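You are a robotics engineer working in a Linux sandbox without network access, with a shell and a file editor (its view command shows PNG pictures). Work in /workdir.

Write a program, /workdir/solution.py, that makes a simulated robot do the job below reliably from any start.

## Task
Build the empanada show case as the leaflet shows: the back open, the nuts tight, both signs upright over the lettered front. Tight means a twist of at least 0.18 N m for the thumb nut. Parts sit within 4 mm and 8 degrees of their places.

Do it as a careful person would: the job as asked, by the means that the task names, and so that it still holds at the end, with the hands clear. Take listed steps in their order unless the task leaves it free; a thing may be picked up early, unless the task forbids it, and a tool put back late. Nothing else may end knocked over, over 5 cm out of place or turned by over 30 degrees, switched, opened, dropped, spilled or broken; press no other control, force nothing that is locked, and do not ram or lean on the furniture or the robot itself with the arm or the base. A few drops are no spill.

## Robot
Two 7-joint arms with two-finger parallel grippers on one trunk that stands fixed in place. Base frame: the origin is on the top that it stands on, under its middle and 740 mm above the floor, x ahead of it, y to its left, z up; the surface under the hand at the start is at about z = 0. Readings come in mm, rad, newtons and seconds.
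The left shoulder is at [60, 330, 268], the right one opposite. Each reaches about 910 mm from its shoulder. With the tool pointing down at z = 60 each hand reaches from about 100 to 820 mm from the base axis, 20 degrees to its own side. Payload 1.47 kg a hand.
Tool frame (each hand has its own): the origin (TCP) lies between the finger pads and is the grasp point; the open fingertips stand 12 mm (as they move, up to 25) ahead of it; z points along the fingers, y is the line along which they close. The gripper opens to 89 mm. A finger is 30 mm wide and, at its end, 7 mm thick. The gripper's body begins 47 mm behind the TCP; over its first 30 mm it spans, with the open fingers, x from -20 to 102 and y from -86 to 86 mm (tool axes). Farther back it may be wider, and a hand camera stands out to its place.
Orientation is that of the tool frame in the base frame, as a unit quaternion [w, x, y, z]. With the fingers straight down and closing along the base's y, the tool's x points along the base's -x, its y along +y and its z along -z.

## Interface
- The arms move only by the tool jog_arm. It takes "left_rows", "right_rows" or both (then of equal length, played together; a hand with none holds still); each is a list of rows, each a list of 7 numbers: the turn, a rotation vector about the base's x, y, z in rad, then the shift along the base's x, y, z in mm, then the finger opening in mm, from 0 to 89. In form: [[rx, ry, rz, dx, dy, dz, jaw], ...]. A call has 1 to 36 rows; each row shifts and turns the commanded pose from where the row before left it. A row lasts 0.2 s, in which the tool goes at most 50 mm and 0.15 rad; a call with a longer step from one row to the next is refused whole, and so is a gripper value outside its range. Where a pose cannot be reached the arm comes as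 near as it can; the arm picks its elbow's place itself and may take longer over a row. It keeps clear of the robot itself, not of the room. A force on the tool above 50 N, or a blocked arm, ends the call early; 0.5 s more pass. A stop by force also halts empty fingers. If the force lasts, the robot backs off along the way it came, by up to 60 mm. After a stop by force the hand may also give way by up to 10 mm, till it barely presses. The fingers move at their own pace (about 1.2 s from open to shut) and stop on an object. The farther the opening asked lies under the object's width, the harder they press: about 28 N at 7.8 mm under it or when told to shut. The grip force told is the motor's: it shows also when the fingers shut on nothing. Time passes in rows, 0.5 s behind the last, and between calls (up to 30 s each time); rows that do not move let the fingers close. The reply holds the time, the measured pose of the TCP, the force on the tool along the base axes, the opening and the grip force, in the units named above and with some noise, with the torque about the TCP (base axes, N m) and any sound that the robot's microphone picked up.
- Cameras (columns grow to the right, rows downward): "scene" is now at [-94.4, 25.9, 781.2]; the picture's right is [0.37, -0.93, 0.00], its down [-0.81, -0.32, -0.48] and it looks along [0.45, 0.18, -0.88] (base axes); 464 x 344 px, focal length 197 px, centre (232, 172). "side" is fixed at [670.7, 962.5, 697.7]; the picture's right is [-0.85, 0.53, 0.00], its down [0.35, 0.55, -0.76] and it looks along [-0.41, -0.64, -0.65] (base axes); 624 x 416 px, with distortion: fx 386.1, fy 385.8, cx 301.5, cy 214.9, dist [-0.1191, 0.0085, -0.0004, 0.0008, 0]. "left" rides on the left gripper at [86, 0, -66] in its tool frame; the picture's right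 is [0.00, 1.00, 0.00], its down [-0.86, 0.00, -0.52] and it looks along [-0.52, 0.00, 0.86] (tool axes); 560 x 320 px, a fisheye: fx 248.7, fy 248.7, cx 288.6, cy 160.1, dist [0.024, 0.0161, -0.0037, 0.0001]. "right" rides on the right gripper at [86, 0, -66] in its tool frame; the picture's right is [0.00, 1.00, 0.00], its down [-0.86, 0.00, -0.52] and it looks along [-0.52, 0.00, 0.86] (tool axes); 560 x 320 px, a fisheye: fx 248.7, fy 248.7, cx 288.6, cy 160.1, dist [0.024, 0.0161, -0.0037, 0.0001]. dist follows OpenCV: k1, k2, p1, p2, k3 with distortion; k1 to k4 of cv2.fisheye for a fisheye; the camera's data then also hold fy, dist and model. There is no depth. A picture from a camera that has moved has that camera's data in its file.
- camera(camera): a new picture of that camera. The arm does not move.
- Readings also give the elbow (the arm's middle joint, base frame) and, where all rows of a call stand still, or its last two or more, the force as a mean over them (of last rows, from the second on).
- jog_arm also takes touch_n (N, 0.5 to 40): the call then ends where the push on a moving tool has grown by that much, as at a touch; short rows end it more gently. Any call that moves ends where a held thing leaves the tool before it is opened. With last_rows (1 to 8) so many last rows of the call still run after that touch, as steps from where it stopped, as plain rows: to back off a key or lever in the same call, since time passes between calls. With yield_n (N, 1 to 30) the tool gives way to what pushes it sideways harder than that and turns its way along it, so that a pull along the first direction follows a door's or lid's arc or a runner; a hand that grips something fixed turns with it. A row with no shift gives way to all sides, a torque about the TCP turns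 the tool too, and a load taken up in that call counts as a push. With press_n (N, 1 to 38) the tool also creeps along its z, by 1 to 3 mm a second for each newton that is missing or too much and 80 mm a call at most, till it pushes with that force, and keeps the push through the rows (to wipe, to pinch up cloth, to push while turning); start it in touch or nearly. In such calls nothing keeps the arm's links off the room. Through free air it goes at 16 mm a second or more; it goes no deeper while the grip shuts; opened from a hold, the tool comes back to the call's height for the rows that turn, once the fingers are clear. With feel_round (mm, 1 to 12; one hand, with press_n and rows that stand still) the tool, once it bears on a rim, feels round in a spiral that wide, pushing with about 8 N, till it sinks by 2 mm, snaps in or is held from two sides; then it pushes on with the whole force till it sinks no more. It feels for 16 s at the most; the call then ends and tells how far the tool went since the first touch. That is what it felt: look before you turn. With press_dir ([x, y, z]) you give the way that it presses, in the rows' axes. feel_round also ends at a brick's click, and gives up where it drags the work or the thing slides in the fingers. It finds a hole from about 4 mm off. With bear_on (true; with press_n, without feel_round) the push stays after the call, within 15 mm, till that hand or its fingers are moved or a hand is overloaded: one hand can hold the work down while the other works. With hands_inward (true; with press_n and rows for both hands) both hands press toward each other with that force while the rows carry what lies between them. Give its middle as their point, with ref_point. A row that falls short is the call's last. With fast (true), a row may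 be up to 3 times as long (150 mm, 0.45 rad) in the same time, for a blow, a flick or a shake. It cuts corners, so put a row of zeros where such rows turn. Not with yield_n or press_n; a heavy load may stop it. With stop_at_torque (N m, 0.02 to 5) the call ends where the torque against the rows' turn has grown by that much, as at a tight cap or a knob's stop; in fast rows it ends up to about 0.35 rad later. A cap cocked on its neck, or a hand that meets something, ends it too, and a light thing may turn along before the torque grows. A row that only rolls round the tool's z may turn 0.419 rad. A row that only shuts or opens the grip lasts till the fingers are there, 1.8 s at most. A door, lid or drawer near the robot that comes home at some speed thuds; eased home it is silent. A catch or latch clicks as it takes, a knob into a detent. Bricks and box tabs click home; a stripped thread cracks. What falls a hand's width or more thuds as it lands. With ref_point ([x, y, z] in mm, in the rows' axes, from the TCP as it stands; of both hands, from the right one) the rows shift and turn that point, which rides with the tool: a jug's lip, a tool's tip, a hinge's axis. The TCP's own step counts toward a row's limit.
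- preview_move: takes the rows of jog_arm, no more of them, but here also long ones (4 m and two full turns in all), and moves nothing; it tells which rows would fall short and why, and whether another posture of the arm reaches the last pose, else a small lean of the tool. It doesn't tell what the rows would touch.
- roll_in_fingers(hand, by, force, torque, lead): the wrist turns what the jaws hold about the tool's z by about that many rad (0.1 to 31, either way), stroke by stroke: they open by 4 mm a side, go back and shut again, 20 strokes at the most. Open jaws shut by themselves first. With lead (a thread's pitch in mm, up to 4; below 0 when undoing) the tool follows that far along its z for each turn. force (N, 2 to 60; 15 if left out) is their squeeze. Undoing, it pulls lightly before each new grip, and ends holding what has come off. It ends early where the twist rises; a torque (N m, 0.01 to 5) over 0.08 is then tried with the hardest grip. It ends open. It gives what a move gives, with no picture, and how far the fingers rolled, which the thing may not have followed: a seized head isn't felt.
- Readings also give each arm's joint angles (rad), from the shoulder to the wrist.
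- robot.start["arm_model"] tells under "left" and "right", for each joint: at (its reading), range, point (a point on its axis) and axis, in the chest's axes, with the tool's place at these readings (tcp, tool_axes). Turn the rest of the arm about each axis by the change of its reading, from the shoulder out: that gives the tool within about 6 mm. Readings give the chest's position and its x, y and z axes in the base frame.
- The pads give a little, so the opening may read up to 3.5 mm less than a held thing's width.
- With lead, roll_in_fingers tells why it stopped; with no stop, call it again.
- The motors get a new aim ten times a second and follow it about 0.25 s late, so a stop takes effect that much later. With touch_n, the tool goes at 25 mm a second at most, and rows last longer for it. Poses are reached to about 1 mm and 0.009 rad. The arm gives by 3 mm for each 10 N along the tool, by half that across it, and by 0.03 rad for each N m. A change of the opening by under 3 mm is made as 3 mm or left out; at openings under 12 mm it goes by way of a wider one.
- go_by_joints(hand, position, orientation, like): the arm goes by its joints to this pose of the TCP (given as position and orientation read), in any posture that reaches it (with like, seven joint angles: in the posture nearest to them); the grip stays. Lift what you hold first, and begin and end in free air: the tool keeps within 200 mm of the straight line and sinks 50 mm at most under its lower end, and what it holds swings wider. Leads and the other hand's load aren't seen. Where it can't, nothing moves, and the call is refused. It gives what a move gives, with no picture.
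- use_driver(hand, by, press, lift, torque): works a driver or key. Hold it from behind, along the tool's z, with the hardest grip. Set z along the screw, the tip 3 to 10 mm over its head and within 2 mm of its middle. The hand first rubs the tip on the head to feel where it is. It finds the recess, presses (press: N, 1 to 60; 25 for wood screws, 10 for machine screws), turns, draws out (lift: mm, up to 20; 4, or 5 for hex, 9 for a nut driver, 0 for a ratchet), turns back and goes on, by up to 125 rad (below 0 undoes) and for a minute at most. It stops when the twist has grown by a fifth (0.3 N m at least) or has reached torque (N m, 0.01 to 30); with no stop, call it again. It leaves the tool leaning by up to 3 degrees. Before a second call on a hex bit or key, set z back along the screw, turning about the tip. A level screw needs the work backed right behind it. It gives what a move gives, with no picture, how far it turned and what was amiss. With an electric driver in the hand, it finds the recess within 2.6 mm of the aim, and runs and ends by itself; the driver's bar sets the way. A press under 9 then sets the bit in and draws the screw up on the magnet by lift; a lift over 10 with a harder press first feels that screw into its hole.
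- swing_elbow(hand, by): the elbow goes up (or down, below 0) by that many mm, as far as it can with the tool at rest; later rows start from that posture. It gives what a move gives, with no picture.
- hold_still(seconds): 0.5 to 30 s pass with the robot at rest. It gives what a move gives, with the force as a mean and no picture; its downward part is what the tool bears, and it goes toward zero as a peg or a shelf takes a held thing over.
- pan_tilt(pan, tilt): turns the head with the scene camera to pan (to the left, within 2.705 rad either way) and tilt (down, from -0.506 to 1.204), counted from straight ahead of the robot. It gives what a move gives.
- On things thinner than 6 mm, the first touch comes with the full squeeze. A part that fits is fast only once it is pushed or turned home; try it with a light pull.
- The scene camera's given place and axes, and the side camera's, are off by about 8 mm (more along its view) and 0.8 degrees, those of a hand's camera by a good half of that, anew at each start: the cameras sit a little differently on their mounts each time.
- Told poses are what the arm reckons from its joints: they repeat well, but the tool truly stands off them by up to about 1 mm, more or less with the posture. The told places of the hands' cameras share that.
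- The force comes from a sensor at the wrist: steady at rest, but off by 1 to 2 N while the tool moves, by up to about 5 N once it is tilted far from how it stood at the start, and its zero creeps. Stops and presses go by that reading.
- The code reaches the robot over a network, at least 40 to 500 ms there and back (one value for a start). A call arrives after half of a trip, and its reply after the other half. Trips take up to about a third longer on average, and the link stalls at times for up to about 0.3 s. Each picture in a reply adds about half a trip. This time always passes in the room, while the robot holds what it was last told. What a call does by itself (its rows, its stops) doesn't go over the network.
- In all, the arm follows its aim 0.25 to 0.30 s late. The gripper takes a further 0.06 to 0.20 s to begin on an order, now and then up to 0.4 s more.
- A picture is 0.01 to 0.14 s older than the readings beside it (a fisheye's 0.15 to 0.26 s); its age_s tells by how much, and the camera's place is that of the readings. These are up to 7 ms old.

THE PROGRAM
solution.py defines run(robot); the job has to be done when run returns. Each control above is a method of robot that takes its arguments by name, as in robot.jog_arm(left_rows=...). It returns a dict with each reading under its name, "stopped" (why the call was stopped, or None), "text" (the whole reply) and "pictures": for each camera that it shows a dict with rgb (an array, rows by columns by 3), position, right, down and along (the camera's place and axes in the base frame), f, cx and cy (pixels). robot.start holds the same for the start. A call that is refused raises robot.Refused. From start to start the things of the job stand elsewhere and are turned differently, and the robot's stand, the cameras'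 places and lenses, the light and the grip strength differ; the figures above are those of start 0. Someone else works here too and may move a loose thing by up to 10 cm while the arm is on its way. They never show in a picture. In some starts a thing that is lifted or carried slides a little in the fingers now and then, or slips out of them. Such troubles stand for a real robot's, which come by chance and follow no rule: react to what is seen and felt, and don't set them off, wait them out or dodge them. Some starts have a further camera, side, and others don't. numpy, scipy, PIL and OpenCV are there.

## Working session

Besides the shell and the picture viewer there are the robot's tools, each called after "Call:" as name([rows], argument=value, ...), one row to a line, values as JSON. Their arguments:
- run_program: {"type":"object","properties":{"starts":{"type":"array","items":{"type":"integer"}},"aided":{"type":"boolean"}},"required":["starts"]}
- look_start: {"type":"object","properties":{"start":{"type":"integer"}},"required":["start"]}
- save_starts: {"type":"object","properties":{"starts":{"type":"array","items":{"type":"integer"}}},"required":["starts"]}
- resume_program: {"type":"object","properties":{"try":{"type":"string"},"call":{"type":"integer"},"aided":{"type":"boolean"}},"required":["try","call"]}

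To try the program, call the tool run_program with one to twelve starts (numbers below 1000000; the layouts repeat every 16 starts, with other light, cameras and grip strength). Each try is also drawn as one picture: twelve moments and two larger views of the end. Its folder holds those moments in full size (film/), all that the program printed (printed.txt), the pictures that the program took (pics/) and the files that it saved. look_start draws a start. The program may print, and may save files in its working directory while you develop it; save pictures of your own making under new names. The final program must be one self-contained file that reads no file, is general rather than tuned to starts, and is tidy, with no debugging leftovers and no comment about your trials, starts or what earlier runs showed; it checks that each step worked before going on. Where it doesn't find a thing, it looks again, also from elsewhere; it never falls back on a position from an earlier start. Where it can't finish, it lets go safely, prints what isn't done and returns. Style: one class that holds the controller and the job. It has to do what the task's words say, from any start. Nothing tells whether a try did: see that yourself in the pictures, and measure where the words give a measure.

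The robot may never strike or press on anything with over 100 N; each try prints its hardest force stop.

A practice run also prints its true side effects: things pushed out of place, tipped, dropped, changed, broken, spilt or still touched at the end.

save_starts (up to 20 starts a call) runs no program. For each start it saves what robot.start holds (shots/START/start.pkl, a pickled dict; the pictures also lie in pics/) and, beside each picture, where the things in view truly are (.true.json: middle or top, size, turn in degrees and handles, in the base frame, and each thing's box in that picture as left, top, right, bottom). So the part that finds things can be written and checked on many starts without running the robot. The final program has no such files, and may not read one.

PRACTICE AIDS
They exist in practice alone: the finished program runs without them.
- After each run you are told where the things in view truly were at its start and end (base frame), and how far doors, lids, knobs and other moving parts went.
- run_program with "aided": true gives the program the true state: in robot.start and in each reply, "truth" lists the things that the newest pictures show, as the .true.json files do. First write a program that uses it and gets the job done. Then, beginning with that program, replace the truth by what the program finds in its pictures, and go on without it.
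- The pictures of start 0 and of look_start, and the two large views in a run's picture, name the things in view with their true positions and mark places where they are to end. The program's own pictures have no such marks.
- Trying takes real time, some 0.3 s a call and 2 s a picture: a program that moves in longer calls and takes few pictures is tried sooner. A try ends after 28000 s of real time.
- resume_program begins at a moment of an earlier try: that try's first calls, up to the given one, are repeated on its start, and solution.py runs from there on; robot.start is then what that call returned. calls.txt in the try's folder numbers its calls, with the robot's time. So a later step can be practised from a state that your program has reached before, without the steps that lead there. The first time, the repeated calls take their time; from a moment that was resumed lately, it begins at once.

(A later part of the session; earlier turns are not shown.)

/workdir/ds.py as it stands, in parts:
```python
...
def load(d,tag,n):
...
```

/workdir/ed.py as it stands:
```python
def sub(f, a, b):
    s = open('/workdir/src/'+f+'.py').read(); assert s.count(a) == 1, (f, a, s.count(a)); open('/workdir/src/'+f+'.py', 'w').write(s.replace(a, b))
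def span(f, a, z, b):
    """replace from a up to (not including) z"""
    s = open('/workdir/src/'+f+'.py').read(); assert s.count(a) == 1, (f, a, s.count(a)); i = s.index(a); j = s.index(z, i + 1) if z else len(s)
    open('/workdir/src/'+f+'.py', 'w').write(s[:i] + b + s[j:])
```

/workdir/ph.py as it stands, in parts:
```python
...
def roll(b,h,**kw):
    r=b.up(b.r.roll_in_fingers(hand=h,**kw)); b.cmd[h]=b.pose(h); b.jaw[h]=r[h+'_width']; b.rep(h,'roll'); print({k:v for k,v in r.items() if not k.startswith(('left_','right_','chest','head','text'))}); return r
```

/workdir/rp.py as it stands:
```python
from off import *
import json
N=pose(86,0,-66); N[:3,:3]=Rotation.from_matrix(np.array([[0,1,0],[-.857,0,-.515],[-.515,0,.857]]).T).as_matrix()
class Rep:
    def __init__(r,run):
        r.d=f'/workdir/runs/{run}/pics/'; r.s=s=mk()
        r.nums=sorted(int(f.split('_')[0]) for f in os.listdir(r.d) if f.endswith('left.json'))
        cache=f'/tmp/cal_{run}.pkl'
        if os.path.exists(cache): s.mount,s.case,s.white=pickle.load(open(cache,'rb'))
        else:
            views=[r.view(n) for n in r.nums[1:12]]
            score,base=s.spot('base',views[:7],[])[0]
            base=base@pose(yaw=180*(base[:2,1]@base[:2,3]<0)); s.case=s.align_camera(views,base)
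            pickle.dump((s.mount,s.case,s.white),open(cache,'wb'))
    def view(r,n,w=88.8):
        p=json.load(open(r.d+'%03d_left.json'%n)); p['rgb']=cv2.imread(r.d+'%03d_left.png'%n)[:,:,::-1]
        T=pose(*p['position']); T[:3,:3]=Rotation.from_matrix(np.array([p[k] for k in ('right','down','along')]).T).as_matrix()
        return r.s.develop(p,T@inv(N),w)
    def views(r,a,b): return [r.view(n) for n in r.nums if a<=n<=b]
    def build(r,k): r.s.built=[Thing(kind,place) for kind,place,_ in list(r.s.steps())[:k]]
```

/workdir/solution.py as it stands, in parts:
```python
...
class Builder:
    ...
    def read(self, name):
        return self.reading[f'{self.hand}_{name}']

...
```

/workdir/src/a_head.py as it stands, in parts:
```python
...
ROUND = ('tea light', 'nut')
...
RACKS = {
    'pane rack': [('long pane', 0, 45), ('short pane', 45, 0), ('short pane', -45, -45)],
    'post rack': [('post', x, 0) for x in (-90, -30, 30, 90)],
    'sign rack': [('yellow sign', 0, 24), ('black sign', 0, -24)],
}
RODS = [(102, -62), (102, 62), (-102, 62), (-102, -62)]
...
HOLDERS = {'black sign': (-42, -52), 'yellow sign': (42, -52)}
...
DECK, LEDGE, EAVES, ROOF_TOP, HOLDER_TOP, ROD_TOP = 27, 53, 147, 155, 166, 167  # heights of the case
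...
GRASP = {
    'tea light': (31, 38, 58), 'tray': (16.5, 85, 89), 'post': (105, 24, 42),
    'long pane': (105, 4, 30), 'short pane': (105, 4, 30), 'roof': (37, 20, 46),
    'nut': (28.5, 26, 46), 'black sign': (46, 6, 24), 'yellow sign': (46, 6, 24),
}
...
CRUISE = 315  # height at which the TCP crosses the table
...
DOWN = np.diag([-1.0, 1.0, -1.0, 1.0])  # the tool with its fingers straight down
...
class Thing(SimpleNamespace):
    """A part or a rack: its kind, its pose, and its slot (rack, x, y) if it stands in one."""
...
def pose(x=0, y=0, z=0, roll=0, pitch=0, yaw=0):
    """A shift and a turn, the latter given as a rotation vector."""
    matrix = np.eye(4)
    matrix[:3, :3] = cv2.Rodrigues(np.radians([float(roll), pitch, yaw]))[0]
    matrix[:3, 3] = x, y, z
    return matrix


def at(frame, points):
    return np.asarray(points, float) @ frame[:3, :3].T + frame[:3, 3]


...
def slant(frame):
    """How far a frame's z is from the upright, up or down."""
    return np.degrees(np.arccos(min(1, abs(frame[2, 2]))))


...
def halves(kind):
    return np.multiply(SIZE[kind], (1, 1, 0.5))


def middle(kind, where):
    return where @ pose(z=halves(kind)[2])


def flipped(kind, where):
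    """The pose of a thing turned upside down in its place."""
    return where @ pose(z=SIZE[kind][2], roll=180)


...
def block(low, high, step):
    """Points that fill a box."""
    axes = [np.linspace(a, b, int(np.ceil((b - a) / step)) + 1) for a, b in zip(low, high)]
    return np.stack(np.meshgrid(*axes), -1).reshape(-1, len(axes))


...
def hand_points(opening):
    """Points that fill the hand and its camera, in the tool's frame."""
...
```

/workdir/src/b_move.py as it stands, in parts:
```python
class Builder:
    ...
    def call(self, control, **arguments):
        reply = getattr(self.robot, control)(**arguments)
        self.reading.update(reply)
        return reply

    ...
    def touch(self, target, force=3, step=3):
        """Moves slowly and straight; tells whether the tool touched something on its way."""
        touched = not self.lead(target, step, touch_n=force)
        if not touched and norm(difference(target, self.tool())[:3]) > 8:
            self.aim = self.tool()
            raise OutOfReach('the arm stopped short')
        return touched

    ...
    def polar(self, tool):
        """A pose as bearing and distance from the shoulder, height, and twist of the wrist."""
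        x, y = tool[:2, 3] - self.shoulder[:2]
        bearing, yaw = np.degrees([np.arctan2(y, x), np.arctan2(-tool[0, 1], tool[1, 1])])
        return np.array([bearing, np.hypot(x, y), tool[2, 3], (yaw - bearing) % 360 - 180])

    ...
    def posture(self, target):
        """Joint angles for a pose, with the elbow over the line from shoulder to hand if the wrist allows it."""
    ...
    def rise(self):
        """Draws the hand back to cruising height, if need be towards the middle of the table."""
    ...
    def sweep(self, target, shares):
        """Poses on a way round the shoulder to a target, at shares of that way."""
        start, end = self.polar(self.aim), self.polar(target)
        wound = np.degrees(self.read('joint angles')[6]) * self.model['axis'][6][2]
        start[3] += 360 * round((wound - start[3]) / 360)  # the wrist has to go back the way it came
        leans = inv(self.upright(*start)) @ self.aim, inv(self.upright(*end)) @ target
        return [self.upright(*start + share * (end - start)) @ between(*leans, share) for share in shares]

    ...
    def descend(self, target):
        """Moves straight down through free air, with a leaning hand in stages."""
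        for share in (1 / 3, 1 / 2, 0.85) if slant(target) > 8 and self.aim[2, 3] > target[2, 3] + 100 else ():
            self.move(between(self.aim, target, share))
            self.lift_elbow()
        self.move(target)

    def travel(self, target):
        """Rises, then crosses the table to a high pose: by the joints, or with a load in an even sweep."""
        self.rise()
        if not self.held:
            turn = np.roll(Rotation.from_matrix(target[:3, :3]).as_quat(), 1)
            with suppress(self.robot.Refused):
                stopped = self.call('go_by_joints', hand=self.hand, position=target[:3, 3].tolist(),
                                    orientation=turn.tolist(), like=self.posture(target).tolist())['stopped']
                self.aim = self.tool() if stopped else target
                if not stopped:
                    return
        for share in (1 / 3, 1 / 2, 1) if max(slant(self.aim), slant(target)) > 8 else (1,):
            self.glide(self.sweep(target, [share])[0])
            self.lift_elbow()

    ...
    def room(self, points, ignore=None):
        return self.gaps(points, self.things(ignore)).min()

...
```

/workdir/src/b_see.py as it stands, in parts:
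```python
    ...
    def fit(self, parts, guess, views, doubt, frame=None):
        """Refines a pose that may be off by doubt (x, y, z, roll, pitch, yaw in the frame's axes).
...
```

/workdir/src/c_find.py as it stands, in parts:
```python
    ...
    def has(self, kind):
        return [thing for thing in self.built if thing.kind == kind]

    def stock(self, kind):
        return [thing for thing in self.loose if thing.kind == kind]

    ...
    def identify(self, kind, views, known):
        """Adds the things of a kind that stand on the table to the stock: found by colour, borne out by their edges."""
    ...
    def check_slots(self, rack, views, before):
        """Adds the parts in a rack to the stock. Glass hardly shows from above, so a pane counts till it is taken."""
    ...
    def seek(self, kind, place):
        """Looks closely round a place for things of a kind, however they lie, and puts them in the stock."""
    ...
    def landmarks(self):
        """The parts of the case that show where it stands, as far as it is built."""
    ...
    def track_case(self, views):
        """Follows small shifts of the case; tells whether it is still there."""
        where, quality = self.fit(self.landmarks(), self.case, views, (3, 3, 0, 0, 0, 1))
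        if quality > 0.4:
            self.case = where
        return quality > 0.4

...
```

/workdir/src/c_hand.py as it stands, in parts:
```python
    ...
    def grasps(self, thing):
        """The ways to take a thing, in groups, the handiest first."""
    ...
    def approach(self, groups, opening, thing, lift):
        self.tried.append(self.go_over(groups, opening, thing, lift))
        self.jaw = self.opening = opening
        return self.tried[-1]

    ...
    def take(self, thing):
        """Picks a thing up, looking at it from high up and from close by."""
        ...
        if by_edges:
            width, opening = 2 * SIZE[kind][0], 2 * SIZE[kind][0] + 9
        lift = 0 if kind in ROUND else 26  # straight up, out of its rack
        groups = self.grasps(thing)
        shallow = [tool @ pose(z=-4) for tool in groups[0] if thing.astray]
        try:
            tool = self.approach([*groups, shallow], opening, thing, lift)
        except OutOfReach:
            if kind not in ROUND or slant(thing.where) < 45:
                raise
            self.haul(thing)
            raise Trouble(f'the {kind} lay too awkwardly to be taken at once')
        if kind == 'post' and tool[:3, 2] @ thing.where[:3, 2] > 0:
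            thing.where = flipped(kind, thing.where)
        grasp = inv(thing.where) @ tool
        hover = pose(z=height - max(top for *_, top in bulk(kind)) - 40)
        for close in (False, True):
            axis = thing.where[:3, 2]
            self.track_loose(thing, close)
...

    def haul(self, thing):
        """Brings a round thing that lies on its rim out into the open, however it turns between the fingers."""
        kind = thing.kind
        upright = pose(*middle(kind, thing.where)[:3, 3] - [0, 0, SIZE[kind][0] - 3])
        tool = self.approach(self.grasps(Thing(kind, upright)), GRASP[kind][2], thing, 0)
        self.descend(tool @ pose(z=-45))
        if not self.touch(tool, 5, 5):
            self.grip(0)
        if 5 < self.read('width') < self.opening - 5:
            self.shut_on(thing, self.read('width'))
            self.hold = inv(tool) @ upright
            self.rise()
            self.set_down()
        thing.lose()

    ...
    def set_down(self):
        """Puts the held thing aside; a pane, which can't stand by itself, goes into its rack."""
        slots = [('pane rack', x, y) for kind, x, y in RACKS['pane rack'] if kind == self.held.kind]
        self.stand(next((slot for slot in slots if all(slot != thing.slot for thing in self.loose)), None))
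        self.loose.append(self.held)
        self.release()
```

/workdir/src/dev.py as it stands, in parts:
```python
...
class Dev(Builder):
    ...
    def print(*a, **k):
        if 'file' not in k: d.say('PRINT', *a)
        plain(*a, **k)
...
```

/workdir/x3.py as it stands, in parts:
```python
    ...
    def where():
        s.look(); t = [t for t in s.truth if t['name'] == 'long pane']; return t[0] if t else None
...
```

```bash
cd /workdir; python3 - <<'E'
from ed import *
sub('c_hand', """            if kind not in ROUND or slant(thing.where) < 45:
                raise
""", """            if kind not in ROUND:
                raise
""")
span('c_hand', '''    def haul(self, thing):''', '''        self.descend(tool @ pose(z=-45))
        if not self.touch(tool, 5, 5):''', '''    def haul(self, thing):
        """Brings a round thing out into the open by as much of it as the fingers get at, however it turns in them."""
        kind, opening = thing.kind, GRASP[thing.kind][2]
        radius = halves(kind)[0 if slant(thing.where) > 45 else 2]
        upright = pose(*middle(kind, thing.where)[:3, 3] - [0, 0, radius - 3])
        tips = block((-15, -opening / 2, 23), (15, opening / 2, 23), 8)
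        groups = [[tool @ pose(-aside * np.sign(tool[2, 0]), 0, -back) for tool in self.grasps(Thing(kind, upright))[0]]
                  for aside, back in ((0, 0), (8, 0), (12, 2))]
        groups = [[tool for tool in tools if self.room(at(tool, tips), thing) > -1] for tools in groups]
        tool = self.approach(groups, opening, thing, 0)
''')
span('b_move', '''    def travel(self, target):''', '''        for share in (1 / 3, 1 / 2, 1) if max''', '''    def swing(self, target):
        """Goes to a high pose by the joints; tells whether it got there."""
        turn = np.roll(Rotation.from_matrix(target[:3, :3]).as_quat(), 1)
        try:
            stopped = self.call('go_by_joints', hand=self.hand, position=target[:3, 3].tolist(),
                                orientation=turn.tolist(), like=self.posture(target).tolist())['stopped']
        except self.robot.Refused:
            return False
        self.aim = self.tool() if stopped else target
        return not stopped

    def travel(self, target):
        """Rises, then crosses the table to a high pose: by the joints, or with a load in an even sweep."""
        self.rise()
        if not self.held and self.swing(target):
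            return
''')
sub('c_job', """            self.rise()
            self.set_down()
        self.cruise = CRUISE
""", """            self.rise()
            with suppress(OutOfReach):
                self.set_down()
        if self.held:  # the arm can't sweep out of its posture
            self.rise()
            self.swing(self.upright(30, 380, self.cruise + 50, 0))
            self.set_down()
        self.cruise = CRUISE
""")
E
grep -n "def haul" -A24 src/c_hand.py; grep -n "def swing" -A24 src/b_move.py; grep -n "^def block" -A6 src/a_head.py
cat > t7.py <<'E'
from rp import *
r=Rep('044_start221'); s=r.s; r.build(13)
s.case,L=pickle.load(open('/tmp/s221.pkl','rb')); s.loose=[Thing(*t) for t in L]
nut=[t for t in s.stock('nut') if t.astray][0]
s.aim=pose(400,100,315)@DOWN
s.travel=lambda t: None; s.reachable=lambda *a: True
def stop(t): 
    tool=s.tried[-1]; print('slant %.0f twist %.0f'%(slant(tool),s.polar(tool)[3]),'nut in tool',at(inv(tool),middle('nut',nut.where)[:3,3]),'room %.1f'%s.room(at(tool,hand_points(46)),nut),'minz %.1f'%at(tool,hand_points(46))[:,2].min()); raise KeyboardInterrupt
s.descend=stop
def go():
    s.tried=[]; t0=time.time()
    try: s.take(nut)
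    except KeyboardInterrupt: pass
    except Trouble as e: print(e)
    print('  %.0fs'%(time.time()-t0))
s.track_loose=lambda *a: None
go()
for p in ((133.5,30),(-136,0)):
    nut.where=pose(*at(s.case,[*p,0])); go()
nut.where=pose(*at(s.case,[0,94,0]))@flipped('nut',pose()); go()
E
python3 t7.py
```

```text
80:    def haul(self, thing):
81-        """Brings a round thing out into the open by as much of it as the fingers get at, however it turns in them."""
82-        kind, opening = thing.kind, GRASP[thing.kind][2]
83-        radius = halves(kind)[0 if slant(thing.where) > 45 else 2]
84-        upright = pose(*middle(kind, thing.where)[:3, 3] - [0, 0, radius - 3])
85-        tips = block((-15, -opening / 2, 23), (15, opening / 2, 23), 8)
86-        groups = [[tool @ pose(-aside * np.sign(tool[2, 0]), 0, -back) for tool in self.grasps(Thing(kind, upright))[0]]
87-                  for aside, back in ((0, 0), (8, 0), (12, 2))]
88-        groups = [[tool for tool in tools if self.room(at(tool, tips), thing) > -1] for tools in groups]
89-        tool = self.approach(groups, opening, thing, 0)
90-        self.descend(tool @ pose(z=-45))
91-        if not self.touch(tool, 5, 5):
92-            self.grip(0)
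93-        if 5 < self.read('width') < self.opening - 5:
94-            self.shut_on(thing, self.read('width'))
95-            self.hold = inv(tool) @ upright
96-            self.rise()
97-            self.set_down()
98-        thing.lose()
99-
100-    def feel_brink(self):
101-        """Finds the table's near edge by coming at it from outside with the fingertips under its top."""
102-        beyond = pose(*BEYOND, 15) @ DOWN
103-        self.grip(0)
104-        self.travel(self.backed(beyond))
170:    def swing(self, target):
171-        """Goes to a high pose by the joints; tells whether it got there."""
172-        turn = np.roll(Rotation.from_matrix(target[:3, :3]).as_quat(), 1)
173-        try:
174-            stopped = self.call('go_by_joints', hand=self.hand, position=target[:3, 3].tolist(),
175-                                orientation=turn.tolist(), like=self.posture(target).tolist())['stopped']
176-        except self.robot.Refused:
177-            return False
178-        self.aim = self.tool() if stopped else target
179-        return not stopped
180-
181-    def travel(self, target):
182-        """Rises, then crosses the table to a high pose: by the joints, or with a load in an even sweep."""
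183-        self.rise()
184-        if not self.held and self.swing(target):
185-            return
186-        for share in (1 / 3, 1 / 2, 1) if max(slant(self.aim), slant(target)) > 8 else (1,):
187-            self.glide(self.sweep(target, [share])[0])
188-            self.lift_elbow()
189-
190-    # ---------------------------------------------------------------- choosing poses
191-
192-    def things(self, ignore=None):
193-        """The kind and pose of all that is known."""
194-        return ([(thing.kind, thing.where) for thing in self.loose if thing is not ignore]
172:def block(low, high, step):
173-    """Points that fill a box."""
174-    axes = [np.linspace(a, b, int(np.ceil((b - a) / step)) + 1) for a, b in zip(low, high)]
175-    return np.stack(np.meshgrid(*axes), -1).reshape(-1, len(axes))
176-
177-
178-@lru_cache(maxsize=16)
slant 30 twist -65 nut in tool [-6.    0.   23.27] room 2.9 minz 2.7
  7s
slant 30 twist -64 nut in tool [-2.75  0.   28.9 ] room 2.3 minz 2.7
  18s
slant 26 twist 70 nut in tool [-3.35  0.   28.38] room 4.3 minz 3.3
  22s
slant 60 twist -177 nut in tool [-10.77   0.    25.62] room -0.2 minz 4.1
  15s
```

```bash
cd /workdir; cat > t8.py <<'E'
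from rp import *
from multiprocessing import Pool
def job(run):
    out=[]; r=Rep(run); s=r.s
    Z=[]
    for n in r.nums:
        p=json.load(open(r.d+'%03d_left.json'%n)); T=pose(*p['position']); T[:3,:3]=Rotation.from_matrix(np.array([p[k] for k in ('right','down','along')]).T).as_matrix(); Z.append((T@inv(N))[2,3])
    Z=np.array(Z); k=12
    while k<len(Z)-7:
        if (abs(Z[k:k+7]-370)<3).all():
            S=[r.view(n) for n in r.nums[k:k+7]]; j=k+7
            while j<len(Z) and j<k+15 and abs(Z[j]-325)<2: j+=1
            V=[r.view(n) for n in r.nums[k+7:j]]
            s.built=[]; 
            if s.fit('roof',s.case@pose(z=EAVES),S,(3,3,0,0,0,1))[1]>0.6:
                r.build(11); s.track_case(S)
                for x,y in RODS:
                    if s.fit('nut',s.case@pose(x,y,ROOF_TOP),S,(2,2,0,0,0,0))[1]>0.6: s.built.append(Thing('nut',pose(x,y,ROOF_TOP)))
                    else: break
                for mode in ('new','old'):
                    if mode=='old': s.in_sight=lambda v,p: np.ones(p.shape[:-1],bool)
                    s.loose=[]
                    q=s.fit(s.landmarks(),s.case,S,(3,3,0,0,0,1))[1]
                    for kind in ('roof',*RACKS,'tray',*ROUND): s.identify(kind,S,[])
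                    for rack in [t for t in s.loose if t.kind=='sign rack']: s.check_slots(rack,S,[])
                    a=[(t.kind[:6],t.where[:2,3].round().tolist()) for t in s.loose if t.kind not in RACKS]
                    b=None
                    if V:
                        s.look_round=lambda place: V; c=np.mean([v.tool[:2,3] for v in V],0); s.seek('nut',pose(*c))
                        b=[(middle('nut',t.where)[:3,3].round().tolist(),t.where[:3,2].round(1).tolist()) for t in s.stock('nut')]
                    out.append(f'{run} pic{r.nums[k]} nuts on {len(s.has("nut"))} {mode} q{q:.2f} {a} -> {b}')
                del s.in_sight
            k=j
        else: k+=1
    # the end
    r.build(15); V=[r.view(n) for n in r.nums[-1:]]
    for mode in ('new','old'):
        if mode=='old': s.in_sight=lambda v,p: np.ones(p.shape[:-1],bool)
        out.append(f'  end {mode} case %.2f sign %.2f'%(s.fit(s.landmarks(),s.case,V,(3,3,0,0,0,1))[1],s.fit('yellow sign',s.case@pose(*HOLDERS['yellow sign'],ROOF_TOP),V,(3,3,0,0,0,2))[1]))
    return out
with Pool(2) as P:
    for o in P.imap(job,['044_start216','044_start217','044_start222','044_start220','042_start210']): print('\n'.join(o),flush=True)
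E
time timeout 400 python3 t8.py
```

```text
  end new case 0.65 sign 0.85
  end old case 0.65 sign 0.85
044_start217 pic737 nuts on 2 new q0.84 [('nut', [364.0, -42.0]), ('nut', [300.0, -91.0]), ('yellow', [231.0, 108.0]), ('black ', [183.0, 103.0])] -> [([364.0, -42.0, 6.0], [0.0, 0.0, 1.0]), ([300.0, -91.0, 6.0], [0.0, 0.0, 1.0])]
044_start217 pic737 nuts on 2 old q0.84 [('nut', [300.0, -91.0]), ('nut', [364.0, -42.0]), ('yellow', [231.0, 108.0]), ('black ', [183.0, 103.0])] -> [([300.0, -91.0, 6.0], [0.0, 0.0, 1.0]), ([364.0, -42.0, 6.0], [0.0, 0.0, 1.0])]
  end new case 0.65 sign 0.79
  end old case 0.65 sign 0.79
044_start222 pic795 nuts on 2 new q0.85 [('nut', [331.0, -121.0]), ('nut', [445.0, 17.0]), ('yellow', [220.0, 76.0]), ('black ', [173.0, 83.0])] -> [([331.0, -121.0, 6.0], [0.0, 0.0, 1.0]), ([446.0, 17.0, 6.0], [0.0, -0.0, 1.0])]
044_start222 pic795 nuts on 2 old q0.85 [('nut', [331.0, -121.0]), ('nut', [445.0, 17.0]), ('yellow', [220.0, 76.0]), ('black ', [173.0, 83.0])] -> [([331.0, -121.0, 6.0], [0.0, 0.0, 1.0]), ([446.0, 17.0, 6.0], [0.0, -0.0, 1.0])]
  end new case 0.71 sign 0.77
  end old case 0.71 sign 0.77
044_start220 pic799 nuts on 2 new q0.85 [('nut', [300.0, -122.0]), ('nut', [470.0, 710.0]), ('yellow', [201.0, 113.0]), ('black ', [154.0, 106.0])] -> [([300.0, -122.0, 6.0], [0.0, 0.0, 1.0]), ([470.0, 710.0, 13.0], [-0.7, -0.7, 0.0])]
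044_start220 pic799 nuts on 2 old q0.85 [('nut', [300.0, -122.0]), ('nut', [470.0, 710.0]), ('yellow', [201.0, 113.0]), ('black ', [154.0, 106.0])] -> [([300.0, -122.0, 6.0], [0.0, 0.0, 1.0]), ([470.0, 710.0, 13.0], [-0.7, -0.7, 0.0])]
  end new case 0.00 sign 0.00
  end old case 0.00 sign 0.00
042_start210 pic570 nuts on 0 new q0.85 [('nut', [270.0, -181.0]), ('nut', [300.0, -2.0]), ('nut', [301.0, -91.0]), ('nut', [468.0, -30.0]), ('yellow', [180.0, 109.0]), ('black ', [133.0, 99.0])] -> [([270.0, -181.0, 6.0], [0.0, 0.0, 1.0]), ([300.0, -2.0, 6.0], [0.0, 0.0, 1.0]), ([301.0, -91.0, 6.0], [0.0, 0.0, 1.0]), ([469.0, -30.0, 6.0], [0.0, -0.0, 1.0])]
042_start210 pic570 nuts on 0 old q0.85 [('nut', [270.0, -181.0]), ('nut', [301.0, -91.0]), ('nut', [300.0, -2.0]), ('nut', [468.0, -30.0]), ('yellow', [180.0, 109.0]), ('black ', [133.0, 99.0])] -> [([270.0, -181.0, 6.0], [0.0, 0.0, 1.0]), ([301.0, -91.0, 6.0], [0.0, 0.0, 1.0]), ([300.0, -2.0, 6.0], [0.0, 0.0, 1.0]), ([469.0, -30.0, 6.0], [0.0, -0.0, 1.0])]
042_start210 pic912 nuts on 3 new q0.82 [('nut', [394.0, 45.0]), ('yellow', [180.0, 109.0]), ('black ', [133.0, 99.0])] -> [([394.0, 45.0, 6.0], [0.0, 0.0, 1.0])]
042_start210 pic912 nuts on 3 old q0.82 [('nut', [394.0, 45.0]), ('yellow', [180.0, 109.0]), ('black ', [133.0, 99.0])] -> [([394.0, 45.0, 6.0], [0.0, 0.0, 1.0])]
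  end new case 0.63 sign 0.98
  end old case 0.63 sign 0.98
real	2m5.523s
user	3m16.533s
sys	0m3.574s
```

```bash
cd /workdir && cat mk.sh && ./mk.sh final && mkdir -p bak/045 && cp -r src/* bak/045/ && cp solution.py bak/045/solution_final.py && python -c "import ast;ast.parse(open('solution.py').read())" && wc solution.py && diff bak/044/solution_final.py solution.py; python -m pyflakes solution.py
```

```text
#!/bin/bash
# mk.sh [final | python expression for ONLY] [experiment file]
cd /workdir; cat src/a_head.py src/b_move.py src/b_see.py src/c_*.py > solution.py
if [ "$1" != final ]; then cat src/dev.py >> solution.py; echo "ONLY = ${1:-None}" >> solution.py; [ -n "$2" ] && cat $2 >> solution.py; fi
python3 -m py_compile solution.py && wc -l solution.py
1819 solution.py
 1819 12302 95417 solution.py
581a582,583
>         wound = np.degrees(self.read('joint angles')[6]) * self.model['axis'][6][2]
>         start[3] += 360 * round((wound - start[3]) / 360)  # the wrist has to go back the way it came
605a608,618
>     def swing(self, target):
>         """Goes to a high pose by the joints; tells whether it got there."""
>         turn = np.roll(Rotation.from_matrix(target[:3, :3]).as_quat(), 1)
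>         try:
>             stopped = self.call('go_by_joints', hand=self.hand, position=target[:3, 3].tolist(),
>                                 orientation=turn.tolist(), like=self.posture(target).tolist())['stopped']
>         except self.robot.Refused:
>             return False
>         self.aim = self.tool() if stopped else target
>         return not stopped
> 
609,616c622,623
<         if not self.held:
<             turn = np.roll(Rotation.from_matrix(target[:3, :3]).as_quat(), 1)
<             with suppress(self.robot.Refused):
<                 stopped = self.call('go_by_joints', hand=self.hand, position=target[:3, 3].tolist(),
<                                     orientation=turn.tolist(), like=self.posture(target).tolist())['stopped']
<                 self.aim = self.tool() if stopped else target
<                 if not stopped:
<                     return
---
>         if not self.held and self.swing(target):
>             return
743a751,760
>     def in_sight(self, view, points):
>         """Tells for each of some points whether a view shows it past the roofed case."""
>         if not self.has('roof') or points[..., 2].min(initial=ROOF_TOP) > EAVES:
>             return np.ones(points.shape[:-1], bool)
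>         eye = at(inv(self.case), view.told[:3, 3])
>         sight = at(inv(self.case), points) - eye + 1e-6
>         half_x, half_y, top = np.subtract(SIZE['whole case'], 2)
>         low, high = ([-half_x, -half_y, -20] - eye) / sight, ([half_x, half_y, top] - eye) / sight
>         return np.minimum(low, high).max(-1) > np.minimum(np.maximum(low, high).min(-1), 1)
> 
779c796
<             seen = self.sample(view.free, pixels) * sight[..., 2] ** 2 / (sight ** 2).sum(2)
---
>             seen = self.sample(view.free, pixels) * self.in_sight(view, points) * sight[..., 2] ** 2 / (sight ** 2).sum(2)
896c913
<         seen = self.sample(view.free, pixels[None])[0] > 0
---
>         seen = (self.sample(view.free, pixels[None])[0] > 0) & self.in_sight(view, points)
1044a1062,1064
>         for x in (-130, 130):  # the case hides much from afar
>             if self.missing(wanted) > 0 and not self.stock(wanted):
>                 self.seek(wanted, self.case @ pose(x))
1107c1127,1130
<             options, tilt, twist = [rough, pose(*middle(kind, rough)[:3, 3] - [0, 0, halves(kind)[2]])], 15, 0
---
>             centre, foot = pose(*middle(kind, rough)[:3, 3]), pose(z=-halves(kind)[2])
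>             options, tilt, twist = [rough, centre @ foot], 15, 0
>             if kind == 'nut' and centre[2, 3] < 25:  # on its rim, it may face any way
>                 options += [centre @ pose(yaw=turn) @ pose(pitch=90) @ foot for turn in range(0, 360, 30)]
1240c1263
<             if kind not in ROUND or slant(thing.where) < 45:
---
>             if kind not in ROUND:
1268,1271c1291,1299
<         """Brings a round thing that lies on its rim out into the open, however it turns between the fingers."""
<         kind = thing.kind
<         upright = pose(*middle(kind, thing.where)[:3, 3] - [0, 0, SIZE[kind][0] - 3])
<         tool = self.approach(self.grasps(Thing(kind, upright)), GRASP[kind][2], thing, 0)
---
>         """Brings a round thing out into the open by as much of it as the fingers get at, however it turns in them."""
>         kind, opening = thing.kind, GRASP[thing.kind][2]
>         radius = halves(kind)[0 if slant(thing.where) > 45 else 2]
>         upright = pose(*middle(kind, thing.where)[:3, 3] - [0, 0, radius - 3])
>         tips = block((-15, -opening / 2, 23), (15, opening / 2, 23), 8)
>         groups = [[tool @ pose(-aside * np.sign(tool[2, 0]), 0, -back) for tool in self.grasps(Thing(kind, upright))[0]]
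>                   for aside, back in ((0, 0), (8, 0), (12, 2))]
>         groups = [[tool for tool in tools if self.room(at(tool, tips), thing) > -1] for tools in groups]
>         tool = self.approach(groups, opening, thing, 0)
1706a1735,1739
>             with suppress(OutOfReach):
>                 self.set_down()
>         if self.held:  # the arm can't sweep out of its posture
>             self.rise()
>             self.swing(self.upright(30, 380, self.cruise + 50, 0))
python3.13: No module named pyflakes
```

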